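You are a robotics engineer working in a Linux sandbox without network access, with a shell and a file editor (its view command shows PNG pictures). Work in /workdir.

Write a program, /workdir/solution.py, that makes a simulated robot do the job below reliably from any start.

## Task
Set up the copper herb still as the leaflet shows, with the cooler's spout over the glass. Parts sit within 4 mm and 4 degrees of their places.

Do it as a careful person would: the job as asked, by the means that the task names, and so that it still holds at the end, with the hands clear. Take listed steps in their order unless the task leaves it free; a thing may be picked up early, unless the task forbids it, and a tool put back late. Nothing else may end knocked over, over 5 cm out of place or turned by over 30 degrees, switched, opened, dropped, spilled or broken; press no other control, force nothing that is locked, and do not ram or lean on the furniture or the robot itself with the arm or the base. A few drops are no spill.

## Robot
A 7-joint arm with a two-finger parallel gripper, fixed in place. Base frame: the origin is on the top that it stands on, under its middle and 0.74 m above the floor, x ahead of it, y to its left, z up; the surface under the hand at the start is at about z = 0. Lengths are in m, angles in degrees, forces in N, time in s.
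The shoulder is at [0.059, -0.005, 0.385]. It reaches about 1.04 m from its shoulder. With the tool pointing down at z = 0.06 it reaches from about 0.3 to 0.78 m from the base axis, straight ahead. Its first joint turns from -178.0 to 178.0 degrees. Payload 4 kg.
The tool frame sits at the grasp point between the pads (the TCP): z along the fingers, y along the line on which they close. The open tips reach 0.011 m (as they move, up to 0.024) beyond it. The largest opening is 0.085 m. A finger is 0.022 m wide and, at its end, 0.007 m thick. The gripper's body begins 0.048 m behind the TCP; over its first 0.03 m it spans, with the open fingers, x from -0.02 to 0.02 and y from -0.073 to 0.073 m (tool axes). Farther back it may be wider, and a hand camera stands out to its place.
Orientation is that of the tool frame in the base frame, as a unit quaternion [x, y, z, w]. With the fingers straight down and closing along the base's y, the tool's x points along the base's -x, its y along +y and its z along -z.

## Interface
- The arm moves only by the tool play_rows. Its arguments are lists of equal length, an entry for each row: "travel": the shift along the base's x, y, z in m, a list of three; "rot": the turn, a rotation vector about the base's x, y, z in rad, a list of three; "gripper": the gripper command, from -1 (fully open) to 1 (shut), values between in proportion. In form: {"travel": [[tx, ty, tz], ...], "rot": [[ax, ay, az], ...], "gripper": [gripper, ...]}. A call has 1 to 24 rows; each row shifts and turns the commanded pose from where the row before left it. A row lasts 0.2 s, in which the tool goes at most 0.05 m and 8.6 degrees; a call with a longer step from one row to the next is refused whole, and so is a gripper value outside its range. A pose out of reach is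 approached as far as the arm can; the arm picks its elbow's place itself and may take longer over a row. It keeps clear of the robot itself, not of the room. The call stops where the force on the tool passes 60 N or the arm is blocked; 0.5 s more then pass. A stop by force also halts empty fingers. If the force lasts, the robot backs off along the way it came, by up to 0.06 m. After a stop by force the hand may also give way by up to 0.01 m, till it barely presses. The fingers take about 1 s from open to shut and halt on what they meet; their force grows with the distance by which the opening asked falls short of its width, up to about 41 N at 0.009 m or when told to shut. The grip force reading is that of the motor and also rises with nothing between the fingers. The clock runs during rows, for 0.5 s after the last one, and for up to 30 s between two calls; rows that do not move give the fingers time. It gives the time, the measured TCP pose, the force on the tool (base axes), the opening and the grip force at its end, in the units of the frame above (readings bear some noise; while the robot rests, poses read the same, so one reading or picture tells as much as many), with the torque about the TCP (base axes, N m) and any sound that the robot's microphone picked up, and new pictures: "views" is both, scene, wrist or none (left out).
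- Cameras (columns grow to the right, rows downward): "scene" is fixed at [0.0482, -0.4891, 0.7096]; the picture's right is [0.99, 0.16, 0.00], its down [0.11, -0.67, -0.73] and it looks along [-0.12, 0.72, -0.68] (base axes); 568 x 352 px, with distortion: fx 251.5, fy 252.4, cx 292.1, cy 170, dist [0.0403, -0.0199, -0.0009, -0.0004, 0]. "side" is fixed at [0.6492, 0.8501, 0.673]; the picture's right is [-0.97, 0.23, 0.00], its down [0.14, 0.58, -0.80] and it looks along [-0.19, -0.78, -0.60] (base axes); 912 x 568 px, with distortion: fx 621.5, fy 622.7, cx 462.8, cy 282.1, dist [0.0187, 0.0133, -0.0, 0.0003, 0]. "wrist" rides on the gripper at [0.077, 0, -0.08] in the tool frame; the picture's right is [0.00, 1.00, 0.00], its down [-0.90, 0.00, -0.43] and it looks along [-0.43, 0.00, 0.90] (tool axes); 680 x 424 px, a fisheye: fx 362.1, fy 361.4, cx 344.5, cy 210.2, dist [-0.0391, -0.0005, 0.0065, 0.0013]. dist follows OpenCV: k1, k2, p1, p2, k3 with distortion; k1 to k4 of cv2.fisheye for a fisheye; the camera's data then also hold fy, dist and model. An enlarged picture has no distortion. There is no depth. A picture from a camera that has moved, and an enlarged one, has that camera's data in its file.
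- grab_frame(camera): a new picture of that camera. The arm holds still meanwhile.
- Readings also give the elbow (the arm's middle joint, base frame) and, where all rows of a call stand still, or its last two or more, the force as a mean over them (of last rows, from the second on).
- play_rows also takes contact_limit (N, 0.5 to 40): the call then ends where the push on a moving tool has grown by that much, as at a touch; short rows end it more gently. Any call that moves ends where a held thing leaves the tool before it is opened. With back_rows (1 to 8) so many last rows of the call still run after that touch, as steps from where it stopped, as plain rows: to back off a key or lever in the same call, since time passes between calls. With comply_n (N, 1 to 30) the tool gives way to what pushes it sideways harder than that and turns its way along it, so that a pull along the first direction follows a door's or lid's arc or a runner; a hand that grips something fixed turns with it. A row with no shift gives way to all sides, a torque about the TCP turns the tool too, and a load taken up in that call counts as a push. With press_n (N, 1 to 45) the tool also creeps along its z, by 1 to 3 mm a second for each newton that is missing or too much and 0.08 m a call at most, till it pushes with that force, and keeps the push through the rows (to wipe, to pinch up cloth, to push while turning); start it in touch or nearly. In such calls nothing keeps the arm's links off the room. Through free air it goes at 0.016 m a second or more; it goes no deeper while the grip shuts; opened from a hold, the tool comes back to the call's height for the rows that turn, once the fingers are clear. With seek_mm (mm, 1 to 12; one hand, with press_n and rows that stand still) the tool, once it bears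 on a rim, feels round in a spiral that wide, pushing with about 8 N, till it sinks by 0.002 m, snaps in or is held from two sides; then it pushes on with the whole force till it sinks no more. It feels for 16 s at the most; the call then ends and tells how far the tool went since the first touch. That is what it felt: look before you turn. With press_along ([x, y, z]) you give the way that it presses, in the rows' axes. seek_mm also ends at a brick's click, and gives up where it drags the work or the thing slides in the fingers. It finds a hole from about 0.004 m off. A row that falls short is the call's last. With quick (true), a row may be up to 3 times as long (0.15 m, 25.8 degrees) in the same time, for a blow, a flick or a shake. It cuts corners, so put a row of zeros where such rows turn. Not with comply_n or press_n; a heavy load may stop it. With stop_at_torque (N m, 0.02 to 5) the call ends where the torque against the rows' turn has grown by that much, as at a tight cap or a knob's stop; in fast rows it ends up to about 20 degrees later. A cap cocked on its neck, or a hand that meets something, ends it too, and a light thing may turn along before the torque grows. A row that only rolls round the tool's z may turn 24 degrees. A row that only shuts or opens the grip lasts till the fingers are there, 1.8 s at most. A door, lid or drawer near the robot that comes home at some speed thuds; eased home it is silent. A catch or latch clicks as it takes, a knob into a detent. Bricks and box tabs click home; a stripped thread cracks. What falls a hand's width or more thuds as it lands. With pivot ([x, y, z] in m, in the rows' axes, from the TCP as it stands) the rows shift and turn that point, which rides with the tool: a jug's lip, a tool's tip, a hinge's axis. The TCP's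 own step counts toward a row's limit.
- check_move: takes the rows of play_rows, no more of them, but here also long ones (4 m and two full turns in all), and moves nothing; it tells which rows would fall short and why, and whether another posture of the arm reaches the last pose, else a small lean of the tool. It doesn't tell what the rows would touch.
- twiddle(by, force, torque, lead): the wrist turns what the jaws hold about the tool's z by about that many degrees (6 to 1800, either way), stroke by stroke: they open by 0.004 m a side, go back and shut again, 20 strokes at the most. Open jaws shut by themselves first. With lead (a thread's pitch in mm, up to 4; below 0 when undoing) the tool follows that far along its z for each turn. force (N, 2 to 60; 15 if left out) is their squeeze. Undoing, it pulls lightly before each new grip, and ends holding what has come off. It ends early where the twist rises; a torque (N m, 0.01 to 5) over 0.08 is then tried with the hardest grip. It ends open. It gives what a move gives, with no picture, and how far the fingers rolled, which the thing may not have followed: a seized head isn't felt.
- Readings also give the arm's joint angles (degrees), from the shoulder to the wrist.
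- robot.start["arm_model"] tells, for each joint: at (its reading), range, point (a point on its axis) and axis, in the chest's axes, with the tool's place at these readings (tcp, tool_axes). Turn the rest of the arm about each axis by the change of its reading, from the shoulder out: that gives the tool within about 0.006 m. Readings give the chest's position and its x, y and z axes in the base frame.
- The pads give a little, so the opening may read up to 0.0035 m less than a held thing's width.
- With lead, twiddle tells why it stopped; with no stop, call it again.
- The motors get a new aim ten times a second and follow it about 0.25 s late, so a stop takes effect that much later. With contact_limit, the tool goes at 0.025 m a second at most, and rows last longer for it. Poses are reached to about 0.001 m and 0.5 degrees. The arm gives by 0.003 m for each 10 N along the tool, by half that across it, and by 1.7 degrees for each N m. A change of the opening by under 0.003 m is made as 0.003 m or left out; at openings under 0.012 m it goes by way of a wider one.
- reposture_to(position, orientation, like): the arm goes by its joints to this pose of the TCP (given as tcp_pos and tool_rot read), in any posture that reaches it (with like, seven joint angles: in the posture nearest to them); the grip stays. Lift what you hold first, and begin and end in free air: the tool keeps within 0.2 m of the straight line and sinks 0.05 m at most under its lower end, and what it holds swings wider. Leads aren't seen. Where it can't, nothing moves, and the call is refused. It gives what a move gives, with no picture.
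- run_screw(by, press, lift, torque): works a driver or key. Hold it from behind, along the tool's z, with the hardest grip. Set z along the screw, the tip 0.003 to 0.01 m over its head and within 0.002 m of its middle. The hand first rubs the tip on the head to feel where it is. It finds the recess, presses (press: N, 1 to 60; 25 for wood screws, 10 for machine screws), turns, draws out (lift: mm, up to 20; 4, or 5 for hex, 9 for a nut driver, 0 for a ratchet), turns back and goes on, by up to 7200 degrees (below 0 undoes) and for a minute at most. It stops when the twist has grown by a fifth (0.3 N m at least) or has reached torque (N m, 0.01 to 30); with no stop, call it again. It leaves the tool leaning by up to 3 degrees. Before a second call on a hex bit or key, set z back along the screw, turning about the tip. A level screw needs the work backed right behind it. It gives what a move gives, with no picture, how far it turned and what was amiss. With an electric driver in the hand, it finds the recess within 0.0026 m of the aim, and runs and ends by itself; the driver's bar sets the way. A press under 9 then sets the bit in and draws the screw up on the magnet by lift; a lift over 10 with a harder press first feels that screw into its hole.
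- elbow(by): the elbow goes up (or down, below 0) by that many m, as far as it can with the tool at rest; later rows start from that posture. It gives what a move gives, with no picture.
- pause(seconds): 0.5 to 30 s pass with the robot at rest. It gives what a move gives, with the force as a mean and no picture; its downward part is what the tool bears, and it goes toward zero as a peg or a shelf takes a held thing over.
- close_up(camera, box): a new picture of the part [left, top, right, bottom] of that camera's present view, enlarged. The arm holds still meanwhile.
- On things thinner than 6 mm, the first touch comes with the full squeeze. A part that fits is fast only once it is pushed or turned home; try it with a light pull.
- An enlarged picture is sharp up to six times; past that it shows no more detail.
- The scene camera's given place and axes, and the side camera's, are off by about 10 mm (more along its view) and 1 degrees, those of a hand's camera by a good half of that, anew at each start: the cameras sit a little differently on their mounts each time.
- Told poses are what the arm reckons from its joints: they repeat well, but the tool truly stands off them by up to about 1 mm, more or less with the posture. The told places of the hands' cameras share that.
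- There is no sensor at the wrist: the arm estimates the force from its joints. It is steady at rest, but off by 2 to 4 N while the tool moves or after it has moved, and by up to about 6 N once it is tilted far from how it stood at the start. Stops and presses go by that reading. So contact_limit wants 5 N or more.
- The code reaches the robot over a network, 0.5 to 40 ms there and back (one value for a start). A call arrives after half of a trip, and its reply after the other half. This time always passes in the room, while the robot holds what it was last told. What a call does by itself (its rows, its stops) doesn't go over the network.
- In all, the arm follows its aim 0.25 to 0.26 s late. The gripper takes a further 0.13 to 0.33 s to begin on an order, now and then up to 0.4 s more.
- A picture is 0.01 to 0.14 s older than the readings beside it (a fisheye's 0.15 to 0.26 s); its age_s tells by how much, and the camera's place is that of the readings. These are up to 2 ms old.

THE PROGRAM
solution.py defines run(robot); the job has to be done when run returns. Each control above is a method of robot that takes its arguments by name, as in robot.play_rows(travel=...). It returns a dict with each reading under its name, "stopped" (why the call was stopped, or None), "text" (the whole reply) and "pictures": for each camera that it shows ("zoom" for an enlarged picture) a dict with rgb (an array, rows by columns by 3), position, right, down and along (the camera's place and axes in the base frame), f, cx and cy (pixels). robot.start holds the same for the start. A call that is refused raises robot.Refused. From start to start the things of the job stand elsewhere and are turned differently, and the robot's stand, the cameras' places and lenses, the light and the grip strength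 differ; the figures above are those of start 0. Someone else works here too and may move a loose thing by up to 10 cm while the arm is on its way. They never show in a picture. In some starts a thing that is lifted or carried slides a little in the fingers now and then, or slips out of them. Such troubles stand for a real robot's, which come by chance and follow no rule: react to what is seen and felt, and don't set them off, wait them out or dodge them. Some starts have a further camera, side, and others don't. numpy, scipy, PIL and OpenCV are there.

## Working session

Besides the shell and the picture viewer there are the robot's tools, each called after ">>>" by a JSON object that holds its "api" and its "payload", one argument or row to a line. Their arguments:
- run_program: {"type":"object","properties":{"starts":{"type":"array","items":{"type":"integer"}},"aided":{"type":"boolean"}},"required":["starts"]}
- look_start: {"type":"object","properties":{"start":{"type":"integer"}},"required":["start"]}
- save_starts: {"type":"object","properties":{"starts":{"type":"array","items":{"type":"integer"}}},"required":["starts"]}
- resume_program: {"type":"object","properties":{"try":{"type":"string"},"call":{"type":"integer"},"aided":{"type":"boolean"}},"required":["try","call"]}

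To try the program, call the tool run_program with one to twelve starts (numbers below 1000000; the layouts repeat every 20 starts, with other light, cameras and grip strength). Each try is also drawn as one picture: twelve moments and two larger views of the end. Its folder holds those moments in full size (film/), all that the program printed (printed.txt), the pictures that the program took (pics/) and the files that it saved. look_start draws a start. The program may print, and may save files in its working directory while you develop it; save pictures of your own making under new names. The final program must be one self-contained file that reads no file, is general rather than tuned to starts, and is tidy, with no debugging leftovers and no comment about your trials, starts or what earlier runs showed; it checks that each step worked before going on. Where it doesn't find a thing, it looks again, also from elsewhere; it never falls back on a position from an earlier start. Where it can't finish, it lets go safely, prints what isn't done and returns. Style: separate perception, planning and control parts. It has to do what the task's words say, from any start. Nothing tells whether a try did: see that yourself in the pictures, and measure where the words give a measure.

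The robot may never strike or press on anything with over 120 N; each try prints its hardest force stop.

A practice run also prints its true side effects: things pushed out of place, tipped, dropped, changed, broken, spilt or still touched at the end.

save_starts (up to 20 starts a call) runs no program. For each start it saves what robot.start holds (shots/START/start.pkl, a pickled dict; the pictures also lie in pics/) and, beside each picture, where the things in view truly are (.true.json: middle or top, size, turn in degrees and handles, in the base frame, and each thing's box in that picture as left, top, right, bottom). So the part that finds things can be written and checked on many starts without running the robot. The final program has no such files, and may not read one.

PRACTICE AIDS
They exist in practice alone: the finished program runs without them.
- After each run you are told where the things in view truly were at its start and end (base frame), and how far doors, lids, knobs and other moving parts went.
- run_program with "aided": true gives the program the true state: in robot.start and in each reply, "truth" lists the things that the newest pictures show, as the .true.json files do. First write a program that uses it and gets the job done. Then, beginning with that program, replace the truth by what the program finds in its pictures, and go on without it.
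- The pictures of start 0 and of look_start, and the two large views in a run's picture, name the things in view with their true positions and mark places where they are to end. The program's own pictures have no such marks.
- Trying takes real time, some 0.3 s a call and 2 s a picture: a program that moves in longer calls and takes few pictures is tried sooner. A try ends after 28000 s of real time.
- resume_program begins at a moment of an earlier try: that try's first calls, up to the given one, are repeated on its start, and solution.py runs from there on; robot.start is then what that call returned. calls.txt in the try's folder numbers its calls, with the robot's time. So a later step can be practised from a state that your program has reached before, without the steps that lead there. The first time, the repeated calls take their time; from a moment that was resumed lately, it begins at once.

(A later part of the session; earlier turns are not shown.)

```bash
cd /workdir && cat src/50_arm.py src/60_job.py; cat dev/t_rescue.py; cat /tmp/bash_jobs.1000/9eed8238f588/stdout
```

```text
# ======================================================================================
# Control: the arm
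# ======================================================================================

class Trouble(Exception):
    """Something didn't go as planned."""


class Arm:
    """The robot's motions and pictures, with its latest readings."""

    def __init__(self, robot):
        self.robot, self.asked = robot, WIDEST
        self.read(robot.start)
        picture = robot.start["pictures"]["wrist"]
        self.camera = Camera(picture["rgb"])
        self.first_view = self.view_of(picture)

    def read(self, reply):
        self.pose = pose_of(reply["tcp_pos"], Rotation.from_quat(reply["tool_rot"]).as_matrix())
        self.joints, self.width = np.radians(reply["joint angles"]), reply["grip_width"]
        self.force, self.stopped = np.array(reply["wrist_force"]), reply["stopped"]
        self.reply = reply

    def follow(self, poses, **options):
        """Runs through the poses, one to a row; False if the robot stopped on the way."""
        for first in range(0, len(poses), 24):
            chain = [self.pose, *straight(self.pose, poses[first], 0.048, 8.4 * DEG), *poses[first + 1:first + 24]]
            travel = [(b[:3, 3] - a[:3, 3]).tolist() for a, b in zip(chain, chain[1:])]
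            rot = [rotvec_of(b[:3, :3] @ a[:3, :3].T).tolist() for a, b in zip(chain, chain[1:])]
            for rows in (slice(k, k + 24) for k in range(0, len(travel), 24)):
                grip = [1 - 2 * self.asked / WIDEST] * len(travel[rows])
                self.read(self.robot.play_rows(travel=travel[rows], rot=rot[rows], gripper=grip, **options))
                if self.stopped:
                    return False
            if gap_between(self.pose, chain[-1])[0] > 0.01:
                return False
        return True

    def move(self, poses, **options):
        """Like follow, but the hand has to get to the last pose."""
        if not self.follow(poses, **options):
            raise Trouble(f"the hand didn't get through ({self.stopped or 'out of reach'})")

    def jaws(self, width):
        self.asked = float(np.clip(width, 0, WIDEST))
        still = [[0.0, 0.0, 0.0]]
        self.read(self.robot.play_rows(travel=still, rot=still, gripper=[1 - 2 * self.asked / WIDEST]))

    def reposture(self, pose, joints):
        try:
            self.read(self.robot.reposture_to(position=pose[:3, 3].tolist(), like=np.degrees(joints).tolist(),
                                              orientation=Rotation.from_matrix(pose[:3, :3]).as_quat().tolist()))
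        except self.robot.Refused:
            log('REFUSED', __import__('sys').exc_info()[1])  # DEV
            return False
        return not self.stopped

    def settle(self):
        """Lets the arm come to rest, since a picture is older than the readings beside it."""
        self.read(self.robot.pause(seconds=0.5))

    def view_of(self, picture):
        return View(picture, self.camera, self.pose[:3, 3], self.width)

    def picture(self):
        self.settle()
        return self.view_of(self.robot.grab_frame(camera="wrist")["pictures"]["wrist"])

    def close_up(self, points):
        """An enlarged picture that takes in the points."""
        self.settle()
        size = self.first_view.size
        pixels = np.clip(self.first_view.project(points, self.pose @ self.camera.pose), 0, size)
        middle, half = (pixels.min(axis=0) + pixels.max(axis=0)) / 2, max(np.ptp(pixels, axis=0).max() / 2 + 20, 57)
        box = np.r_[np.maximum(middle - half, 0), np.minimum(middle + half, size)]
        return self.view_of(self.robot.close_up(camera="wrist", box=[int(side) for side in box])["pictures"]["zoom"])


# ======================================================================================
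# Control: the job
# ======================================================================================

class Job:
    """Finds the kit and sets its parts in their seats one by one, checking each step."""

    def __init__(self, robot):
        self.arm, self.planner, self.scene = Arm(robot), Planner(robot.start), Scene()
        self.held = None

    # ---- getting about ----

    def relief(self, apart=None):
        """The heights of all things; a part that is missing might stand anywhere."""
        unknown = np.float32(0.14 if self.scene.missing else 0)
        return Relief(self.scene.bodies(apart), np.maximum(self.scene.clutter_heights, unknown))

    def travel(self, goal, posture):
        """Takes the empty hand to a pose, in about the given posture."""
        arm, planner, relief = self.arm, self.planner, self.relief()
        way = planner.passage(arm.pose, arm.joints, goal, relief)
        if not (way.open and planner.kinematics.similar(way.posture, posture)):
            gate = gate_of(goal)
            way = planner.passage(arm.pose, arm.joints, gate, relief)
            arm.follow((way if way.open else planner.passage(arm.pose, arm.joints, gate_of(arm.pose), relief)).poses)
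            if arm.pose[2, 3] > SAFE:
                arm.reposture(gate, planner.passage(goal, posture, gate, relief).posture)
            way = planner.passage(arm.pose, arm.joints, goal, relief)
        if not way.open:
            raise Trouble("the arm finds no way to a place")
        arm.move(way.poses)

    def look_toward(self, point, distance, views=(), apart=None, slant=30 * DEG):
        """Brings the camera to where it sees a point from another side than the views do."""
        lookout = self.planner.lookout(point, distance, self.relief(), self.arm.joints, [view.eye for view in views],
                                       self.scene.screens(apart), slant)
        if not lookout:
            raise Trouble("there is no place from which to look")
        self.travel(*lookout)

    # ---- finding things ----

    def look_around(self, spot, count):
        """Pictures of a spot on the table from several sides."""
        views = []
        for _ in range(count):
            self.look_toward(np.r_[spot[:2], 0.03], 0.33, views)
            views.append(self.arm.picture())
        return views

    def sweep(self, views, variant):
        """Adds pictures of the whole table to the views; the hand stays over what has been seen to be table."""
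        shift, twist = (0, 12, -8)[variant % 3] * DEG, (40, -60, 80)[variant % 3] * DEG
        pending = [polar_pose(0.33, bearing * DEG + shift, 0.36, twist * (-1) ** (k + 1), 0, -15 * DEG)
                   for k, bearing in enumerate(range(-90, 91, 30))]
        pending += [polar_pose(0.58, bearing * DEG + shift, 0.34, 0, 0, -35 * DEG) for bearing in range(-75, 76, 25)]
        while True:
            self.scene.top = np.maximum(table_top(views), self.scene.top)
            inner = cv2.erode(self.scene.top, disc(8))
            ready = [k for k, pose in enumerate(pending) if inner[Grid.cells(pose[:3, 3])]]
            if not ready:
                return
            goal = pending.pop(min(ready, key=lambda k: gap_between(self.arm.pose, pending[k])[0]))
            self.travel(goal, self.planner.kinematics.postures([goal])[0][0])
            note('survey')  # DEV
            views.append(self.arm.picture())

    def find_base(self, views):
        """Finds the base and, by close looks at it from three sides, how the camera sits on the hand."""
        scene, camera = self.scene, self.arm.camera
        for _, pose in Evidence(views, scene.screens()).likely_poses(BASE, standing(BASE), scene.top, 3):
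            seat, close_ups = camera.pose, []
            scene.poses[BASE] = calibrate(views, camera, pose)
            scene.map_clutter(views)
            for _ in range(3):
                self.look_toward(apply(scene.poses[BASE], (0.095, 0, 0.04)), 0.3, close_ups, BASE)
                note('base')  # DEV
                close_ups.append(self.arm.close_up(apply(scene.poses[BASE], BASE.skin)))
            scene.poses[BASE] = calibrate(views + close_ups, camera, scene.poses[BASE])
            seen = fit(close_ups, BASE, scene.poses[BASE], sliding(BASE, 1, 0.3))
            report('base', BASE, seen)  # DEV
            if seen.sure:
                return
            camera.pose = seat
            del scene.poses[BASE]

    def locate(self, part, views, region):
        """Looks for a part in the views, and has a close look where they leave doubt."""
        scene = self.scene
        for seen in candidates(part, views, region, scene.bodies()):
            if seen.edges < 0.22:
                self.look_toward(apply(seen.pose, part.centre), 0.28)
                note('doubt ' + part.name)  # DEV
                seen = self.inspect(part, seen.pose, sliding(part, 3))
            report('found', part, seen)  # DEV
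            if seen.sure:
                scene.poses[part] = seen.pose
                if part is PIPE:
                    scene.poses[REST] = seen.pose
                return

    def survey(self):
        scene, views = self.scene, [self.arm.first_view]
        for variant in range(3):
            self.sweep(views, variant)
            if BASE in scene.missing:
                self.find_base(views)
            if BASE not in scene.missing:
                for part in scene.missing:
                    self.locate(part, views, scene.top)
            if not scene.missing:
                scene.clutter = Clutter()
                scene.map_clutter(views)
                return
        raise Trouble("not found: " + ", ".join(part.name for part in scene.missing))

    def search(self, part):
        """Finds a part again that is no longer where it was."""
        scene = self.scene
        spot = apply(scene.poses.pop(part), part.centre) * (1, 1, 0)
        note('search ' + part.name)  # DEV
        views = self.look_around(spot, 4)
        self.locate(part, views, np.uint8(np.linalg.norm(Grid.centres() - spot, axis=2) < 0.25))
        for variant in range(2):
            if part in scene.missing:
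                self.sweep(views, variant)
                self.locate(part, views, scene.top)
        if part in scene.missing:
            raise Trouble(f"the {part.name} is not to be found")

    def inspect(self, part, pose, twists):
        """A part as a close-up shows it near a pose."""
        return fit([self.arm.close_up(apply(pose, part.skin))], part, pose, twists, self.scene.screens(part))

    def confirm(self, part, tolerance):
        """Checks by a close-up that a part stands about where it is thought to, and notes where exactly."""
        pose = self.scene.poses[part]
        seen = self.inspect(part, pose, sliding(part, tolerance))
        report(tag(), part, seen)  # DEV
        if not seen.sure:
            raise Trouble(f"the {part.name} is not where it was")
        self.scene.poses[part] = seen.pose
        return seen.pose

    # ---- moving a part ----

    def take(self, part, plan):
        arm, grip = self.arm, inverse(self.scene.poses[part]) @ plan.pick
        arm.jaws(opening_for(part))
        self.travel(backed(plan.pick, Planner.HOVER), plan.posture)
        note('hover ' + part.name)  # DEV
        pick = self.confirm(part, 3) @ grip
        arm.move(traced([arm.pose, backed(pick, Planner.HOVER - 0.015), pick], 0.005, 2 * DEG), contact_limit=12)
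        note('open ' + part.name)  # DEV
        self.confirm(part, 1.5)
        arm.jaws(0)
        if abs(arm.width - part.width) > 4 * MM:
            raise Trouble(f"the fingers missed the {part.name}")
        note('shut ' + part.name)  # DEV
        self.held = inverse(arm.pose) @ self.confirm(part, 1.5)

    def bear(self, part, way, **options):
        """Moves the hand with a part in it; False if the robot stopped on the way."""
        arrived = self.arm.follow(way, **options)
        self.scene.poses[part] = self.arm.pose @ self.held
        if "left the tool" in (self.arm.stopped or "") or abs(self.arm.width - part.width) > 4 * MM:
            self.held = None
            raise Trouble(f"the {part.name} slipped out of the fingers")
        return arrived

    def check_hold(self, part):
        """Sees how the part lies in the fingers now."""
        arm = self.arm
        pose = arm.pose @ self.held
        view = arm.close_up(apply(pose, part.skin))
        pose = arm.pose @ self.held
        seen = fit([view], part, pose, freedom((2, 0.3, 2), (0.5, 2, 0.5), arm.pose[:3, :3]), pivot=apply(pose, part.hold))
        report(tag(), part, seen, inverse(pose) @ seen.pose)  # DEV
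        if seen.sure:
            self.held = inverse(arm.pose) @ seen.pose

    def set_down(self, part, plan, goal, depth):
        arm = self.arm

        def tool_at(height):
            return shifted(aligned(part, plan.place @ self.held, goal), height * EZ) @ inverse(self.held)

        self.bear(part, straight(arm.pose, shifted(arm.pose, Planner.LIFT * EZ), 0.008))
        way = self.planner.carry(part, self.held, arm.pose, arm.joints, tool_at(depth + 0.015), self.relief(part))
        if not way.open or not self.bear(part, way.poses):
            raise Trouble(f"the way is blocked for the {part.name}")
        note('above ' + part.name)  # DEV
        self.check_hold(part)
        self.bear(part, straight(arm.pose, tool_at(depth + 0.006), 0.004))
        self.bear(part, straight(arm.pose, tool_at(-0.006), 0.0015), contact_limit=6)
        note('touch ' + part.name)  # DEV
        log('touch', part.name, (arm.pose[:3, 3] - tool_at(0)[:3, 3]) / MM, arm.force, bool(arm.stopped))  # DEV
        self.check_hold(part)  # DEV
        self.held = None
        arm.jaws(part.width + 16 * MM)
        arm.follow(straight(arm.pose, backed(arm.pose, 0.08), 0.015))
        self.scene.poses[part] = goal
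        note('done ' + part.name)  # DEV
        self.confirm(part, 1.5)

    def mount(self, part):
        scene = self.scene
        plan = self.planner.transfer(part, scene.poses[part], scene.seat(part), self.relief(part), self.arm.joints)
        if not plan or plan.cost > 15:
            note('tight ' + part.name)  # DEV
            scene.map_clutter(self.look_around(scene.poses[part][:3, 3], 3))
            plan = self.planner.transfer(part, scene.poses[part], scene.seat(part), self.relief(part), self.arm.joints)
        if not plan:
            raise Trouble(f"the arm can't move the {part.name} to its seat")
        self.take(part, plan)
        self.set_down(part, plan, scene.seat(part), SEATS[part][2] * MM)
        scene.seated.add(part)

    def run(self):
        self.survey()
        for part in SEATS:
            for _ in range(4):
                try:
                    self.mount(part)
                    break
                except Trouble as trouble:
                    print(trouble)
                    self.arm.jaws(opening_for(part))
                    self.arm.follow(straight(self.arm.pose, backed(self.arm.pose, 0.08), 0.015), contact_limit=12)
                    self.search(part)


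def run(robot):
    try:
        Job(robot).run()
    except Trouble as trouble:
        print("Not done:", trouble)
exec(open('/workdir/dev/scene.py').read())
rng=np.random.default_rng(int(sys.argv[1])); RUNS='013_start0 013_start7 013_start12 013_start13 014_start2 014_start3 014_start4 014_start5 014_start6 014_start19'.split()
for name in sys.argv[3:]:
  part=BY[name.split(':')[0]]; tilt=float(name.split(':')[1]); out=[]; t0=time.time()
  for n in range(int(sys.argv[2])):
    sc,P=scene_of('runs/'+RUNS[n%10]); q=P.kinematics.home; src=sc.poses[part][:3,3]
    for p in SEATS:
        if p is part: break
        sc.poses[p]=sc.seat(p)
    rel=Relief(sc.bodies(part),sc.clutter_heights)
    while True:
        u=rng.uniform(); spot=(u*src+(1-u)*sc.seat(part)[:3,3]+rng.normal(0,.06,3))*(1,1,0)
        pose=shifted(laid(part,tilt*DEG*(rng.choice([-1,1]) if part is PIPE else 1),rng.uniform(0,6.28)),spot)
        if part is COOLER:
            pose=pose@upright(0,0,0,rng.choice([-20,200])*DEG); pose=shifted(pose,(.029-pose[2,3])*EZ)
        if (rel.layers[0][Grid.cells(apply(pose,part.skin))]<.003).all() and sc.top[Grid.cells(spot)]: break
    sc.poses[part]=pose; s='r%.2f:'%np.linalg.norm(spot-SHOULDER)
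    for k in range(4):
        p=P.next_move(part,sc,rel,q,True)
        if not p: s+='NONE'; break
        sc.poses[part]=p.goal; done=sc.in_place(part)
        s+='%s%.0f(%.0f>%.0f)'%('S' if done else 'R' if p.goals.depth else 'U' if lean_of(p.goal)<.1 else 'L',p.cost,180-lean_of(p.here@p.grip)/DEG,180-lean_of(p.goal@p.grip)/DEG)
        if done: break
        P.unrest+=1
    out.append(s)
  print(name,'%.0fs'%(time.time()-t0),' '.join(out),flush=True)
dome:120 62s r0.27:NONE r0.63:U22(60>60)S1(12>12) r0.69:L71(15>15)U23(45>75)S1(12>12) r0.67:L72(15>15)L68(15>15)L69(15>15)L71(15>15) r0.73:L72(15>15)L70(15>15)L73(15>15)L72(15>15) r0.62:L74(20>15)L70(15>15)L69(15>15)L70(15>15) r0.29:L70(30>30)U55(45>75)S1(12>12) r0.77:NONE
herb basket:81 47s r0.48:U9(30>54)S1(12>12) r0.23:U16(30>75)S2(24>24) r0.33:U3(48>34)S1(12>12) r0.36:L76(38>24)U8(48>34)S1(12>12) r0.23:U7(39>44)S1(12>12) r0.19:U49(30>75)S1(24>24) r0.70:U34(16>75)S1(12>12) r0.29:U73(16>75)S0(12>12)
cooler:90 57s r0.14:U21(31>60)S1(12>12) r0.52:U15(28>64)S2(12>12) r0.74:U14(31>60)S1(12>12) r0.69:U119(10>90)S2(0>0) r0.63:U7(46>44)S1(0>0) r0.33:U22(31>60)S1(12>12) r0.48:L73(10>30)U16(41>60)S2(24>24) r0.75:U16(37>54)S1(12>12)
pot:118 99s r0.60:U14(52>75)S1(12>12) r0.41:U13(45>75)S1(12>12) r0.42:U11(43>75)S0(0>0) r0.34:L76(31>13)L70(13>13)U70(43>75)S2(24>24) r0.38:L130(31>13)L68(31>28)U13(66>54)S1(12>12) r0.49:U21(43>75)S3(0>0) r0.62:L69(19>13)L67(13>13)L67(31>28)U24(43>75) r0.58:L265(31>13)L67(13>13)L68(31>28)U11(43>75)
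spirit burner:90 52s r0.50:U7(36>54)S0(12>12) r0.16:L76(33>30)U14(36>54)S1(12>12) r0.44:U13(36>54)S1(12>12) r0.30:L75(21>15)U11(36>54)S2(24>24) r0.32:L70(21>15)U24(45>45)S1(12>12) r0.30:U25(33>60)S2(24>24) r0.60:U26(30>60)S1(12>12) r0.48:NONE
glass:86 24s r0.26:L71(51>49)U4(42>44)S3(24>24) r0.66:U5(52>34)S3(24>24) r0.82:U19(30>60)S2(12>12) r0.53:U15(42>44)S1(12>12) r0.78:U8(52>34)S2(12>12) r0.62:U7(32>54)S1(0>0) r0.22:U13(32>75)S2(12>12) r0.56:U4(52>34)S1(0>0)
pot stand:90 29s r0.69:U6(39>54)S1(12>12) r0.12:NONE r0.38:U202(39>54)S1(12>12) r0.15:U8(53>44)S1(12>12) r0.28:U5(53>44)S1(12>12) r0.22:U4(61>34)S1(12>12) r0.84:NONE r0.28:U27(36>54)S1(12>12)
herb basket:180 25s r0.66:NONE r0.29:NONE r0.43:NONE r0.26:NONE r0.36:NONE r0.35:NONE r0.75:NONE r0.31:NONE
spirit burner:140 169s r0.56:L68(11>45)U4(46>44)S1(12>12) r0.22:L81(23>30)U29(45>45)S2(12>12) r0.42:L70(35>15)U37(36>54)S2(0>0) r0.29:L71(11>45)U14(46>44)S1(12>12) r0.18:L73(30>30)U24(45>45)S1(12>12) r0.29:L71(43>15)U14(36>54)S2(24>24) r0.58:L70(13>60)L67(15>15)L67(15>15)L67(30>30) r0.36:L70(30>30)L67(30>30)L67(30>30)L69(15>15)
glass:180 117s r0.10:L80(45>49)U8(42>44)S3(24>24) r0.46:L71(45>49)U18(43>45)S3(24>24) r0.69:L75(45>49)U35(32>75)S3(24>24) r0.53:L84(30>64)U29(18>75)S3(12>12) r0.70:L70(45>49)L69(19>19)L69(19>19)L69(19>19) r0.69:L68(30>64)U11(11>75)S2(12>12) r0.43:L75(30>64)L67(49>49)U15(18>75)S3(12>12) r0.70:L73(30>64)L67(19>19)U32(18>75)S4(0>0)
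pipe:94 299s r0.49:L70(2>2)L70(2>2)L70(2>2)L71(2>2) r0.48:L72(2>2)L70(2>2)L70(2>2)L70(2>2) r0.69:L73(2>2)L70(2>2)L72(2>2)L71(2>2) r0.57:L75(4>4)L71(2>2)L71(2>2)L71(2>2) r0.56:L75(4>4)L72(2>2)L72(2>2)L73(2>2) r0.62:L71(2>2)L71(2>2)L71(2>2)L72(2>2) r0.44:L77(4>4)L71(2>2)L71(2>2)L70(2>2) r0.70:L72(2>2)L70(2>2)L70(2>2)L72(2>2) r0.49:L72(2>2)L70(2>2)L71(2>2)L71(2>2) r0.44:L71(2>2)L70(2>2)L71(2>2)L73(2>2) r0.37:L77(4>4)L70(2>2)L70(2>2)L71(2>2) r0.60:L74(4>4)L70(2>2)L70(2>2)L71(2>2) r0.53:L71(2>2)L70(2>2)L71(2>2)L72(2>2) r0.30:L77(11>11)L77(11>11)L78(11>11)L79(11>11) r0.37:L75(11>11)L75(11>11)L76(11>11)L76(11>11) r0.68:L74(4>4)L75(2>2)L76(2>2)S21(11>105) r0.50:L75(26>26)L73(2>2)L75(2>2)L76(2>2) r0.65:L72(2>2)L70(2>2)L70(2>2)L70(2>2) r0.47:L74(4>4)L70(2>2)L70(2>2)L71(2>2) r0.46:L71(2>2)L70(2>2)L70(2>2)L71(2>2)
```

```bash
cd /workdir && cat dev/t_slide.py dev/t_hand.py dev/hooks.py dev/t_fall.py dev/scene.py mk.sh; cat dev/drops.py
```

```text
exec(open('/workdir/dev/scene.py').read())
n=0
for r in sorted(glob.glob('runs/*/log.pkl')):
    if sys.argv[1:] and not any(a in r for a in sys.argv[1:]): continue
    L=pickle.load(open(r,'rb')); last={}
    for e in L:
        if 'tcp' not in e or 'gripper_force' not in e: continue
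        tool=pose_of(e['tcp'],Rotation.from_quat(e['rot']).as_matrix())
        for t in e.get('truth') or []:
            part=NAMES.get(t['name'])
            if part not in SEATS: continue
            c=apply(inverse(tool),t['centre']); hold=e['gripper_force']>15 and abs(e['w']-part.width)<.004 and np.linalg.norm(c)<.08
            yaw=wrap(t['yaw']*DEG-np.arctan2(tool[1,1],tool[0,1]))/DEG
            if hold and part in last and last[part]:
                c0,y0,t0=last[part]; dy=wrap((yaw-y0)*DEG)/DEG
                if np.linalg.norm(c-c0)>.0025 or abs(dy)>3.5 or (abs(t['tilt']-t0)>2.5 and '017' not in r):
                    if '017' in r and np.linalg.norm(c-c0)<.0025: pass
                    else: print(r[5:-8],e['call'],e.get('tag'),part.name,'tool',(c-c0)/MM,'world',tool[:3,:3]@(c-c0)/MM,'yaw %.0f tilt %d->%d'%(dy,t0,t['tilt']),'pitch %.0f'%(lean_of(tool@pose_of((0,0,0),DOWN))/DEG),'z %.2f'%e['tcp'][2],bool(e['stopped']))
            if hold and not last.get(part): n+=1
            last[part]=(c,yaw,t['tilt']) if hold else None
print(n,'holds')
exec(open('/workdir/dev/scene.py').read())
D=[]
for r in ['013_start0','013_start7','013_start12','013_start13','014_start2','014_start4','014_start5']:
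    E,m=read_run('runs/'+r); m.pose=E[-1]['cal']
    for part in SEATS:
        Z={t:[e for e in E if e['cam']=='zoom' and e['tag']==t+' '+part.name] for t in('shut','above','touch')}
        if not all(Z.values()) or (part is COOLER and r=='013_start13'): continue
        e=Z['shut'][-1]; v=view_of(e); t=[t for n,t in e['T'].items() if NAMES.get(n) is part][0]
        known=fit([v],part,true_pose(t),freedom((1,1,.3),(0,0,1))).pose; held=inverse(v.tool)@known
        for tag in ('above','touch'): D.append((r,part,view_of(Z[tag][-1]),held,[(BY[n].solids,p) for n,p in Z[tag][-1]['poses'].items() if BY[n] is not part]))
def test(parts):
  rng=np.random.default_rng(1); R={}
  for r,part,v,held,others in D:
    if part not in parts: continue
    pose=v.tool@held; tw=np.vstack([freedom((1.5,.3,0),(0,2,0),v.tool[:3,:3]),freedom((0,0,4),(1,1,4))]); piv=apply(pose,part.hold)
    start=twisted(pose,np.clip(rng.normal(0,.5,len(tw)),-2,2)@tw,piv)
    a=fit([v],part,start,tw,others,pivot=piv)
    foot=[0,0,0] if part is not PIPE else [.0675,0,.018]; d=(apply(a.pose,foot)-apply(pose,foot))/MM; rel=inverse(pose)@a.pose
    ang=lean_of(rel)/DEG if part.round else gap_between(a.pose,pose)[1]/DEG
    R.setdefault(part.name,[]).append((np.hypot(*d[:2]),abs(d[2]),ang,a.edges))
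  for k,v in R.items(): print('  ',k,'median',np.median(v,0),'max',np.max(v,0)[:3],'min e %.2f'%min(x[3] for x in v))
for SWELL,TRUST in ((0,1e4),(.15e-3,1e4),(.15e-3,60),(.3e-3,25)):
    print(SWELL,TRUST); test([PIPE,DOME,GLASS])
SWELL,TRUST=.15e-3,60; test([BURNER,STAND,POT,BASKET,COOLER])

import pickle, traceback
np.set_printoptions(precision=1,suppress=True,linewidth=200)
class Tap:
    """logs every call"""
    def __init__(s, robot): s.r=robot; s.start=robot.start; s.Refused=robot.Refused; s.log=[]; s.tag='start'; s.truth={}; s.last=robot.start; s.note('start',{},robot.start); s.lines=[]
    def note(s,name,kw,r):
        if 'tcp_pos' in r: s.last=r
        for t in r.get('truth') or []: s.truth[t['name']]=t
        e={k:v for k,v in r.items() if k not in('pictures','arm_model')}; e.update(call=len(s.log),name=name,tag=s.tag,tcp=s.last['tcp_pos'],rot=s.last['tool_rot'],w=s.last['grip_width'],
            pics={c:{k:v for k,v in p.items() if k!='rgb'} for c,p in (r.get('pictures') or {}).items()},cal=JOB.arm.camera.pose if JOB else None,poses={p.name:v for p,v in JOB.scene.poses.items()} if JOB else None,held=JOB.held if JOB else None); s.log.append(e)
    def __getattr__(s,name):
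        def f(**kw):
            r=getattr(s.r,name)(**kw); s.note(name,kw,r); return r
        return f
NAMES={'still base':BASE,'spirit burner':BURNER,'liqueur glass':GLASS,'iron pot stand':STAND,'copper still pot':POT,'herb basket':BASKET,'copper onion dome':DOME,'copper cooler':COOLER,'swan neck pipe':PIPE,'pipe rest':REST}
def true_pose(t):
    part=NAMES[t['name']]; p=upright(*t['centre'][:2],t['foot_top_z'][0]-part.skin[:,2].min(),t['yaw']*DEG)
    return p@upright({BASE:-.09,COOLER:-.0205}.get(part,0),0)
TAP=JOB=None
def note(t): TAP.tag=t
def tag(): return TAP.tag.split()[0]
def log(*a): TAP.lines.append('#%d t%.0f '%(len(TAP.log)-1,TAP.last['time'])+' '.join(str(x) for x in a))
def report(what,part,seen,change=None):
    t=[t for n,t in TAP.truth.items() if NAMES.get(n) is part]; s=''
    if t: T=true_pose(t[0]); s='err %s yaw %.1f tilt %s'%((apply(seen.pose,part.centre)-apply(T,part.centre))/MM,0 if part.round else wrap(yaw_of(seen.pose)-yaw_of(T))/DEG,t[0]['tilt'])
    if change is not None: s+=' change %s %s'%((apply(change,part.centre)-part.centre)/MM,rotvec_of(change[:3,:3])/DEG)
    log(what,part.name,'e%.2f c%.2f n%d lean %.1f'%(seen.edges,seen.colour,seen.points,lean_of(seen.pose)/DEG),s)
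_print=print
def print(*a,**k):
    log('PRINT',*a)
    if not str(a[0]).startswith('  '): _print('#%d'%(len(TAP.log)-1),*a,**k)
_init=Job.__init__
def _new(self,robot):
    global JOB
    _init(self,robot); JOB=self
Job.__init__=_new
_run=run
DEBUG=True
def run(robot):
    global TAP,JOB
    JOB=None; TAP=Tap(robot)
    try: _run(TAP)
    except Exception: _print(traceback.format_exc()[-1200:])
    finally: pickle.dump(TAP.log,open('log.pkl','wb')); open('log.txt','w').write('\n'.join(TAP.lines)+'\n')
exec(open('/workdir/dev/scene.py').read())
DEBUG=True
def overlay(view,part,pose,others=()):
    im=view.rgb[...,::-1].copy(); o=Outline(view,part,pose,1*MM,others)
    for p in o.pixels: cv2.circle(im,(int(p[0]*8),int(p[1]*8)),12,(0,255,0),-1,cv2.LINE_AA,3)
    return im
ims=[];lab=[];out={}
for r in sys.argv[1:]:
    E,m=read_run('runs/'+r); m.pose=E[-1]['cal']
    for tag in dict.fromkeys(e['tag'] for e in E if e['tag'].startswith('search')):
        part=BY[tag[7:]]; S=[e for e in E if e['tag']==tag]; Z=[e for e in E if e['tag']=='near '+part.name]
        if len(S)<4 or not Z: continue
        t=[t for n,t in Z[-1]['T'].items() if NAMES.get(n) is part][0]
        bodies=[(BY[n],p) for n,p in S[0]['poses'].items()]
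        V=[view_of(e) for e in S]; t0=time.time()
        floors=np.where(np.linalg.norm(Grid.centres()-np.array(t['centre'])*(1,1,0),axis=2)<.25,cv2.dilate(Grid.heights(bodies),disc(6)),-1)
        c=next(candidates(part,V,floors,bodies,True),None); dt=time.time()-t0
        if c is None: print(r,tag,'NONE'); continue
        others=[(b.solids,p) for b,p in bodies]
        s=fit([view_of(e) for e in Z],part,c.pose,tumbling(2,3),others); s=fit([view_of(e) for e in Z],part,s.pose,tumbling(1,1.5),others)
        cen=part.centre if part is not COOLER else np.array([.0205,0,.0525])
        print(r,tag,'%.1fs'%dt,'tilt',t['tilt'],'-> %.1f / %.1f'%(lean_of(c.pose)/DEG,lean_of(s.pose)/DEG),'err',(apply(c.pose,cen)-t['centre'])/MM,(apply(s.pose,cen)-t['centre'])/MM,'e %.2f %.2f'%(c.edges,s.edges),'low %.1f'%(apply(s.pose,part.skin)[:,2].min()/MM))
        out[r,part.name]=s.pose
        if t['tilt']>20: ims+=[overlay(view_of(e),part,s.pose,others) for e in Z[:2]]; lab+=[tag]*2
pickle.dump(out,open('fallen.pkl','wb'))
cv2.imwrite('v/a.jpg',montage(ims,4,.66,lab),[1,90])
exec(open('/workdir/dev/load.py').read())
BY={p.name:p for p in (*NAMES.values(),PEDESTAL)}
def start_of(s): return pickle.load(open(f'/workdir/shots/{s%20}/start.pkl','rb'))
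def scene_of(d):
    """scene after the survey of a run, from truth + its pictures (cached)"""
    s=int(d.split('start')[1]); sc=Scene()
    if not os.path.exists(d+'/scene.pkl'):
        E,m=read_run(d); k=max(i for i,e in enumerate(E) if e['tag']=='base'); m.pose=E[k+1]['cal'] if k+1<len(E) and E[k+1].get('cal') is not None else np.load(d+'/cal.npy')
        V=[view_of(e) for e in E[:k] if e['cam']=='wrist']; T=truth_of(E[k]); top=table_top(V); C=Clutter(); C.add(V,list(T.items())+[(PEDESTAL,np.eye(4))])
        pickle.dump(({p.name:v for p,v in T.items()},top,C.heights(top)),open(d+'/scene.pkl','wb'))
    P,sc.top,sc.clutter_heights=pickle.load(open(d+'/scene.pkl','rb')); sc.poses.update({BY[n]:v for n,v in P.items()})
    return sc,Planner(start_of(s))
#!/bin/bash
# mk.sh dev [extra.py] | final
cd /workdir
if [ "$1" = dev ]; then cat src/[1-6]*.py dev/hooks.py $2 > solution.py; else cat src/[1-6]*.py | grep -v '# DEV' > solution.py; fi
python -c "import ast;ast.parse(open('solution.py').read())" && wc -l solution.py

def drops(self):
    scene, arm = self.scene, self.arm
    self.survey()
    rng = np.random.default_rng(int(1e4 * abs(arm.first_view.tool[0, 3])))
    def centre(part):
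        return np.array([t for n, t in TAP.truth.items() if NAMES.get(n) is part][0]['centre'])
    for part in (PIPE, DOME, BASKET, COOLER, POT, GLASS, BURNER, STAND):
        try:
            plan = self.planner.transfer(part, scene.poses[part], scene.poses[part], self.relief(part), arm.joints)
            if not plan: continue
            self.take(part, plan)
            self.bear(part, straight(arm.pose, shifted(arm.pose, 0.03 * EZ), 0.008))
            # a free spot
            H = np.maximum(Grid.heights(scene.bodies(part)), scene.clutter_heights)
            D = ndimage.distance_transform_edt((H < 0.003) & (scene.top > 0)) * Grid.CELL
            R = np.linalg.norm(Grid.centres() - SHOULDER, axis=2)
            C = Grid.centres()
            merit = np.minimum(D, 0.13) - 0.05 * np.linalg.norm(C - arm.pose[:3, 3], axis=2) - 1.0 * ((R < 0.3) | (R > 0.62) | (C[..., 0] < 0.1))
            spot = C.reshape(-1, 3)[merit.argmax()]
            for k in range(30):
                tilt = rng.uniform(*{PIPE: (0, 10), BURNER: (75, 95), STAND: (70, 85), BASKET: (65, 95), POT: (55, 80)}.get(part, (45, 75))) * DEG
                there = pose_of((0, 0, 0), turn(rng.uniform(0, 6.3) * EZ) @ turn(tilt * heading(rng.uniform(0, 6.3))))
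                there = shifted(there, spot - apply(there, part.centre) * (1, 1, 0) + (rng.uniform(0.025, 0.06) - apply(there, part.skin)[:, 2].min()) * EZ)
                way = self.planner.carry(part, self.held, arm.pose, arm.joints, there @ inverse(self.held), self.relief(part))
                if way.open and self.relief(part).lacking(np.array([there @ inverse(self.held)]), hand_points(WIDEST), 1)[0] <= 0:
                    break
            else:
                way = Way([arm.pose], None, 0)
            self.bear(part, way.poses)
        except Trouble as trouble:
            print(trouble)
        self.held = None
        note('drop ' + part.name)
        arm.jaws(WIDEST)
        arm.follow(straight(arm.pose, shifted(backed(arm.pose, 0.05), 0.08 * EZ), 0.015))
        arm.robot.pause(seconds=4)
        scene.poses.pop(part)
        try:
            self.look_toward(arm.pose[:3, 3] * (1, 1, 0), 0.45)
            arm.picture()
            note('search ' + part.name)
            self.look_around(centre(part) + rng.uniform(-0.05, 0.05, 3), 4)
            note('near ' + part.name)
            views = []
            for _ in range(3):
                self.look_toward(centre(part), 0.22, views, slant=40 * DEG)
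                views.append(arm.close_up(centre(part) + part.radius * np.vstack([np.eye(3), -np.eye(3)])))
        except Trouble as trouble:
            print(trouble)
        t = [t for n, t in TAP.truth.items() if NAMES.get(n) is part][0]
        print(part.name, t['centre'], t['tilt'])
        blob = np.linalg.norm(Grid.centres() - centre(part) * (1, 1, 0), axis=2) < part.radius
        scene.clutter_heights = np.maximum(scene.clutter_heights, np.float32(2 * centre(part)[2]) * blob)
        scene.gone = getattr(scene, 'gone', []) + [part]
Scene.missing = property(lambda s: [p for p in (BASE, POT, DOME, COOLER, PIPE, STAND, BASKET, BURNER, GLASS) if p not in s.poses and p not in getattr(s, 'gone', [])])
Job.run = drops
```

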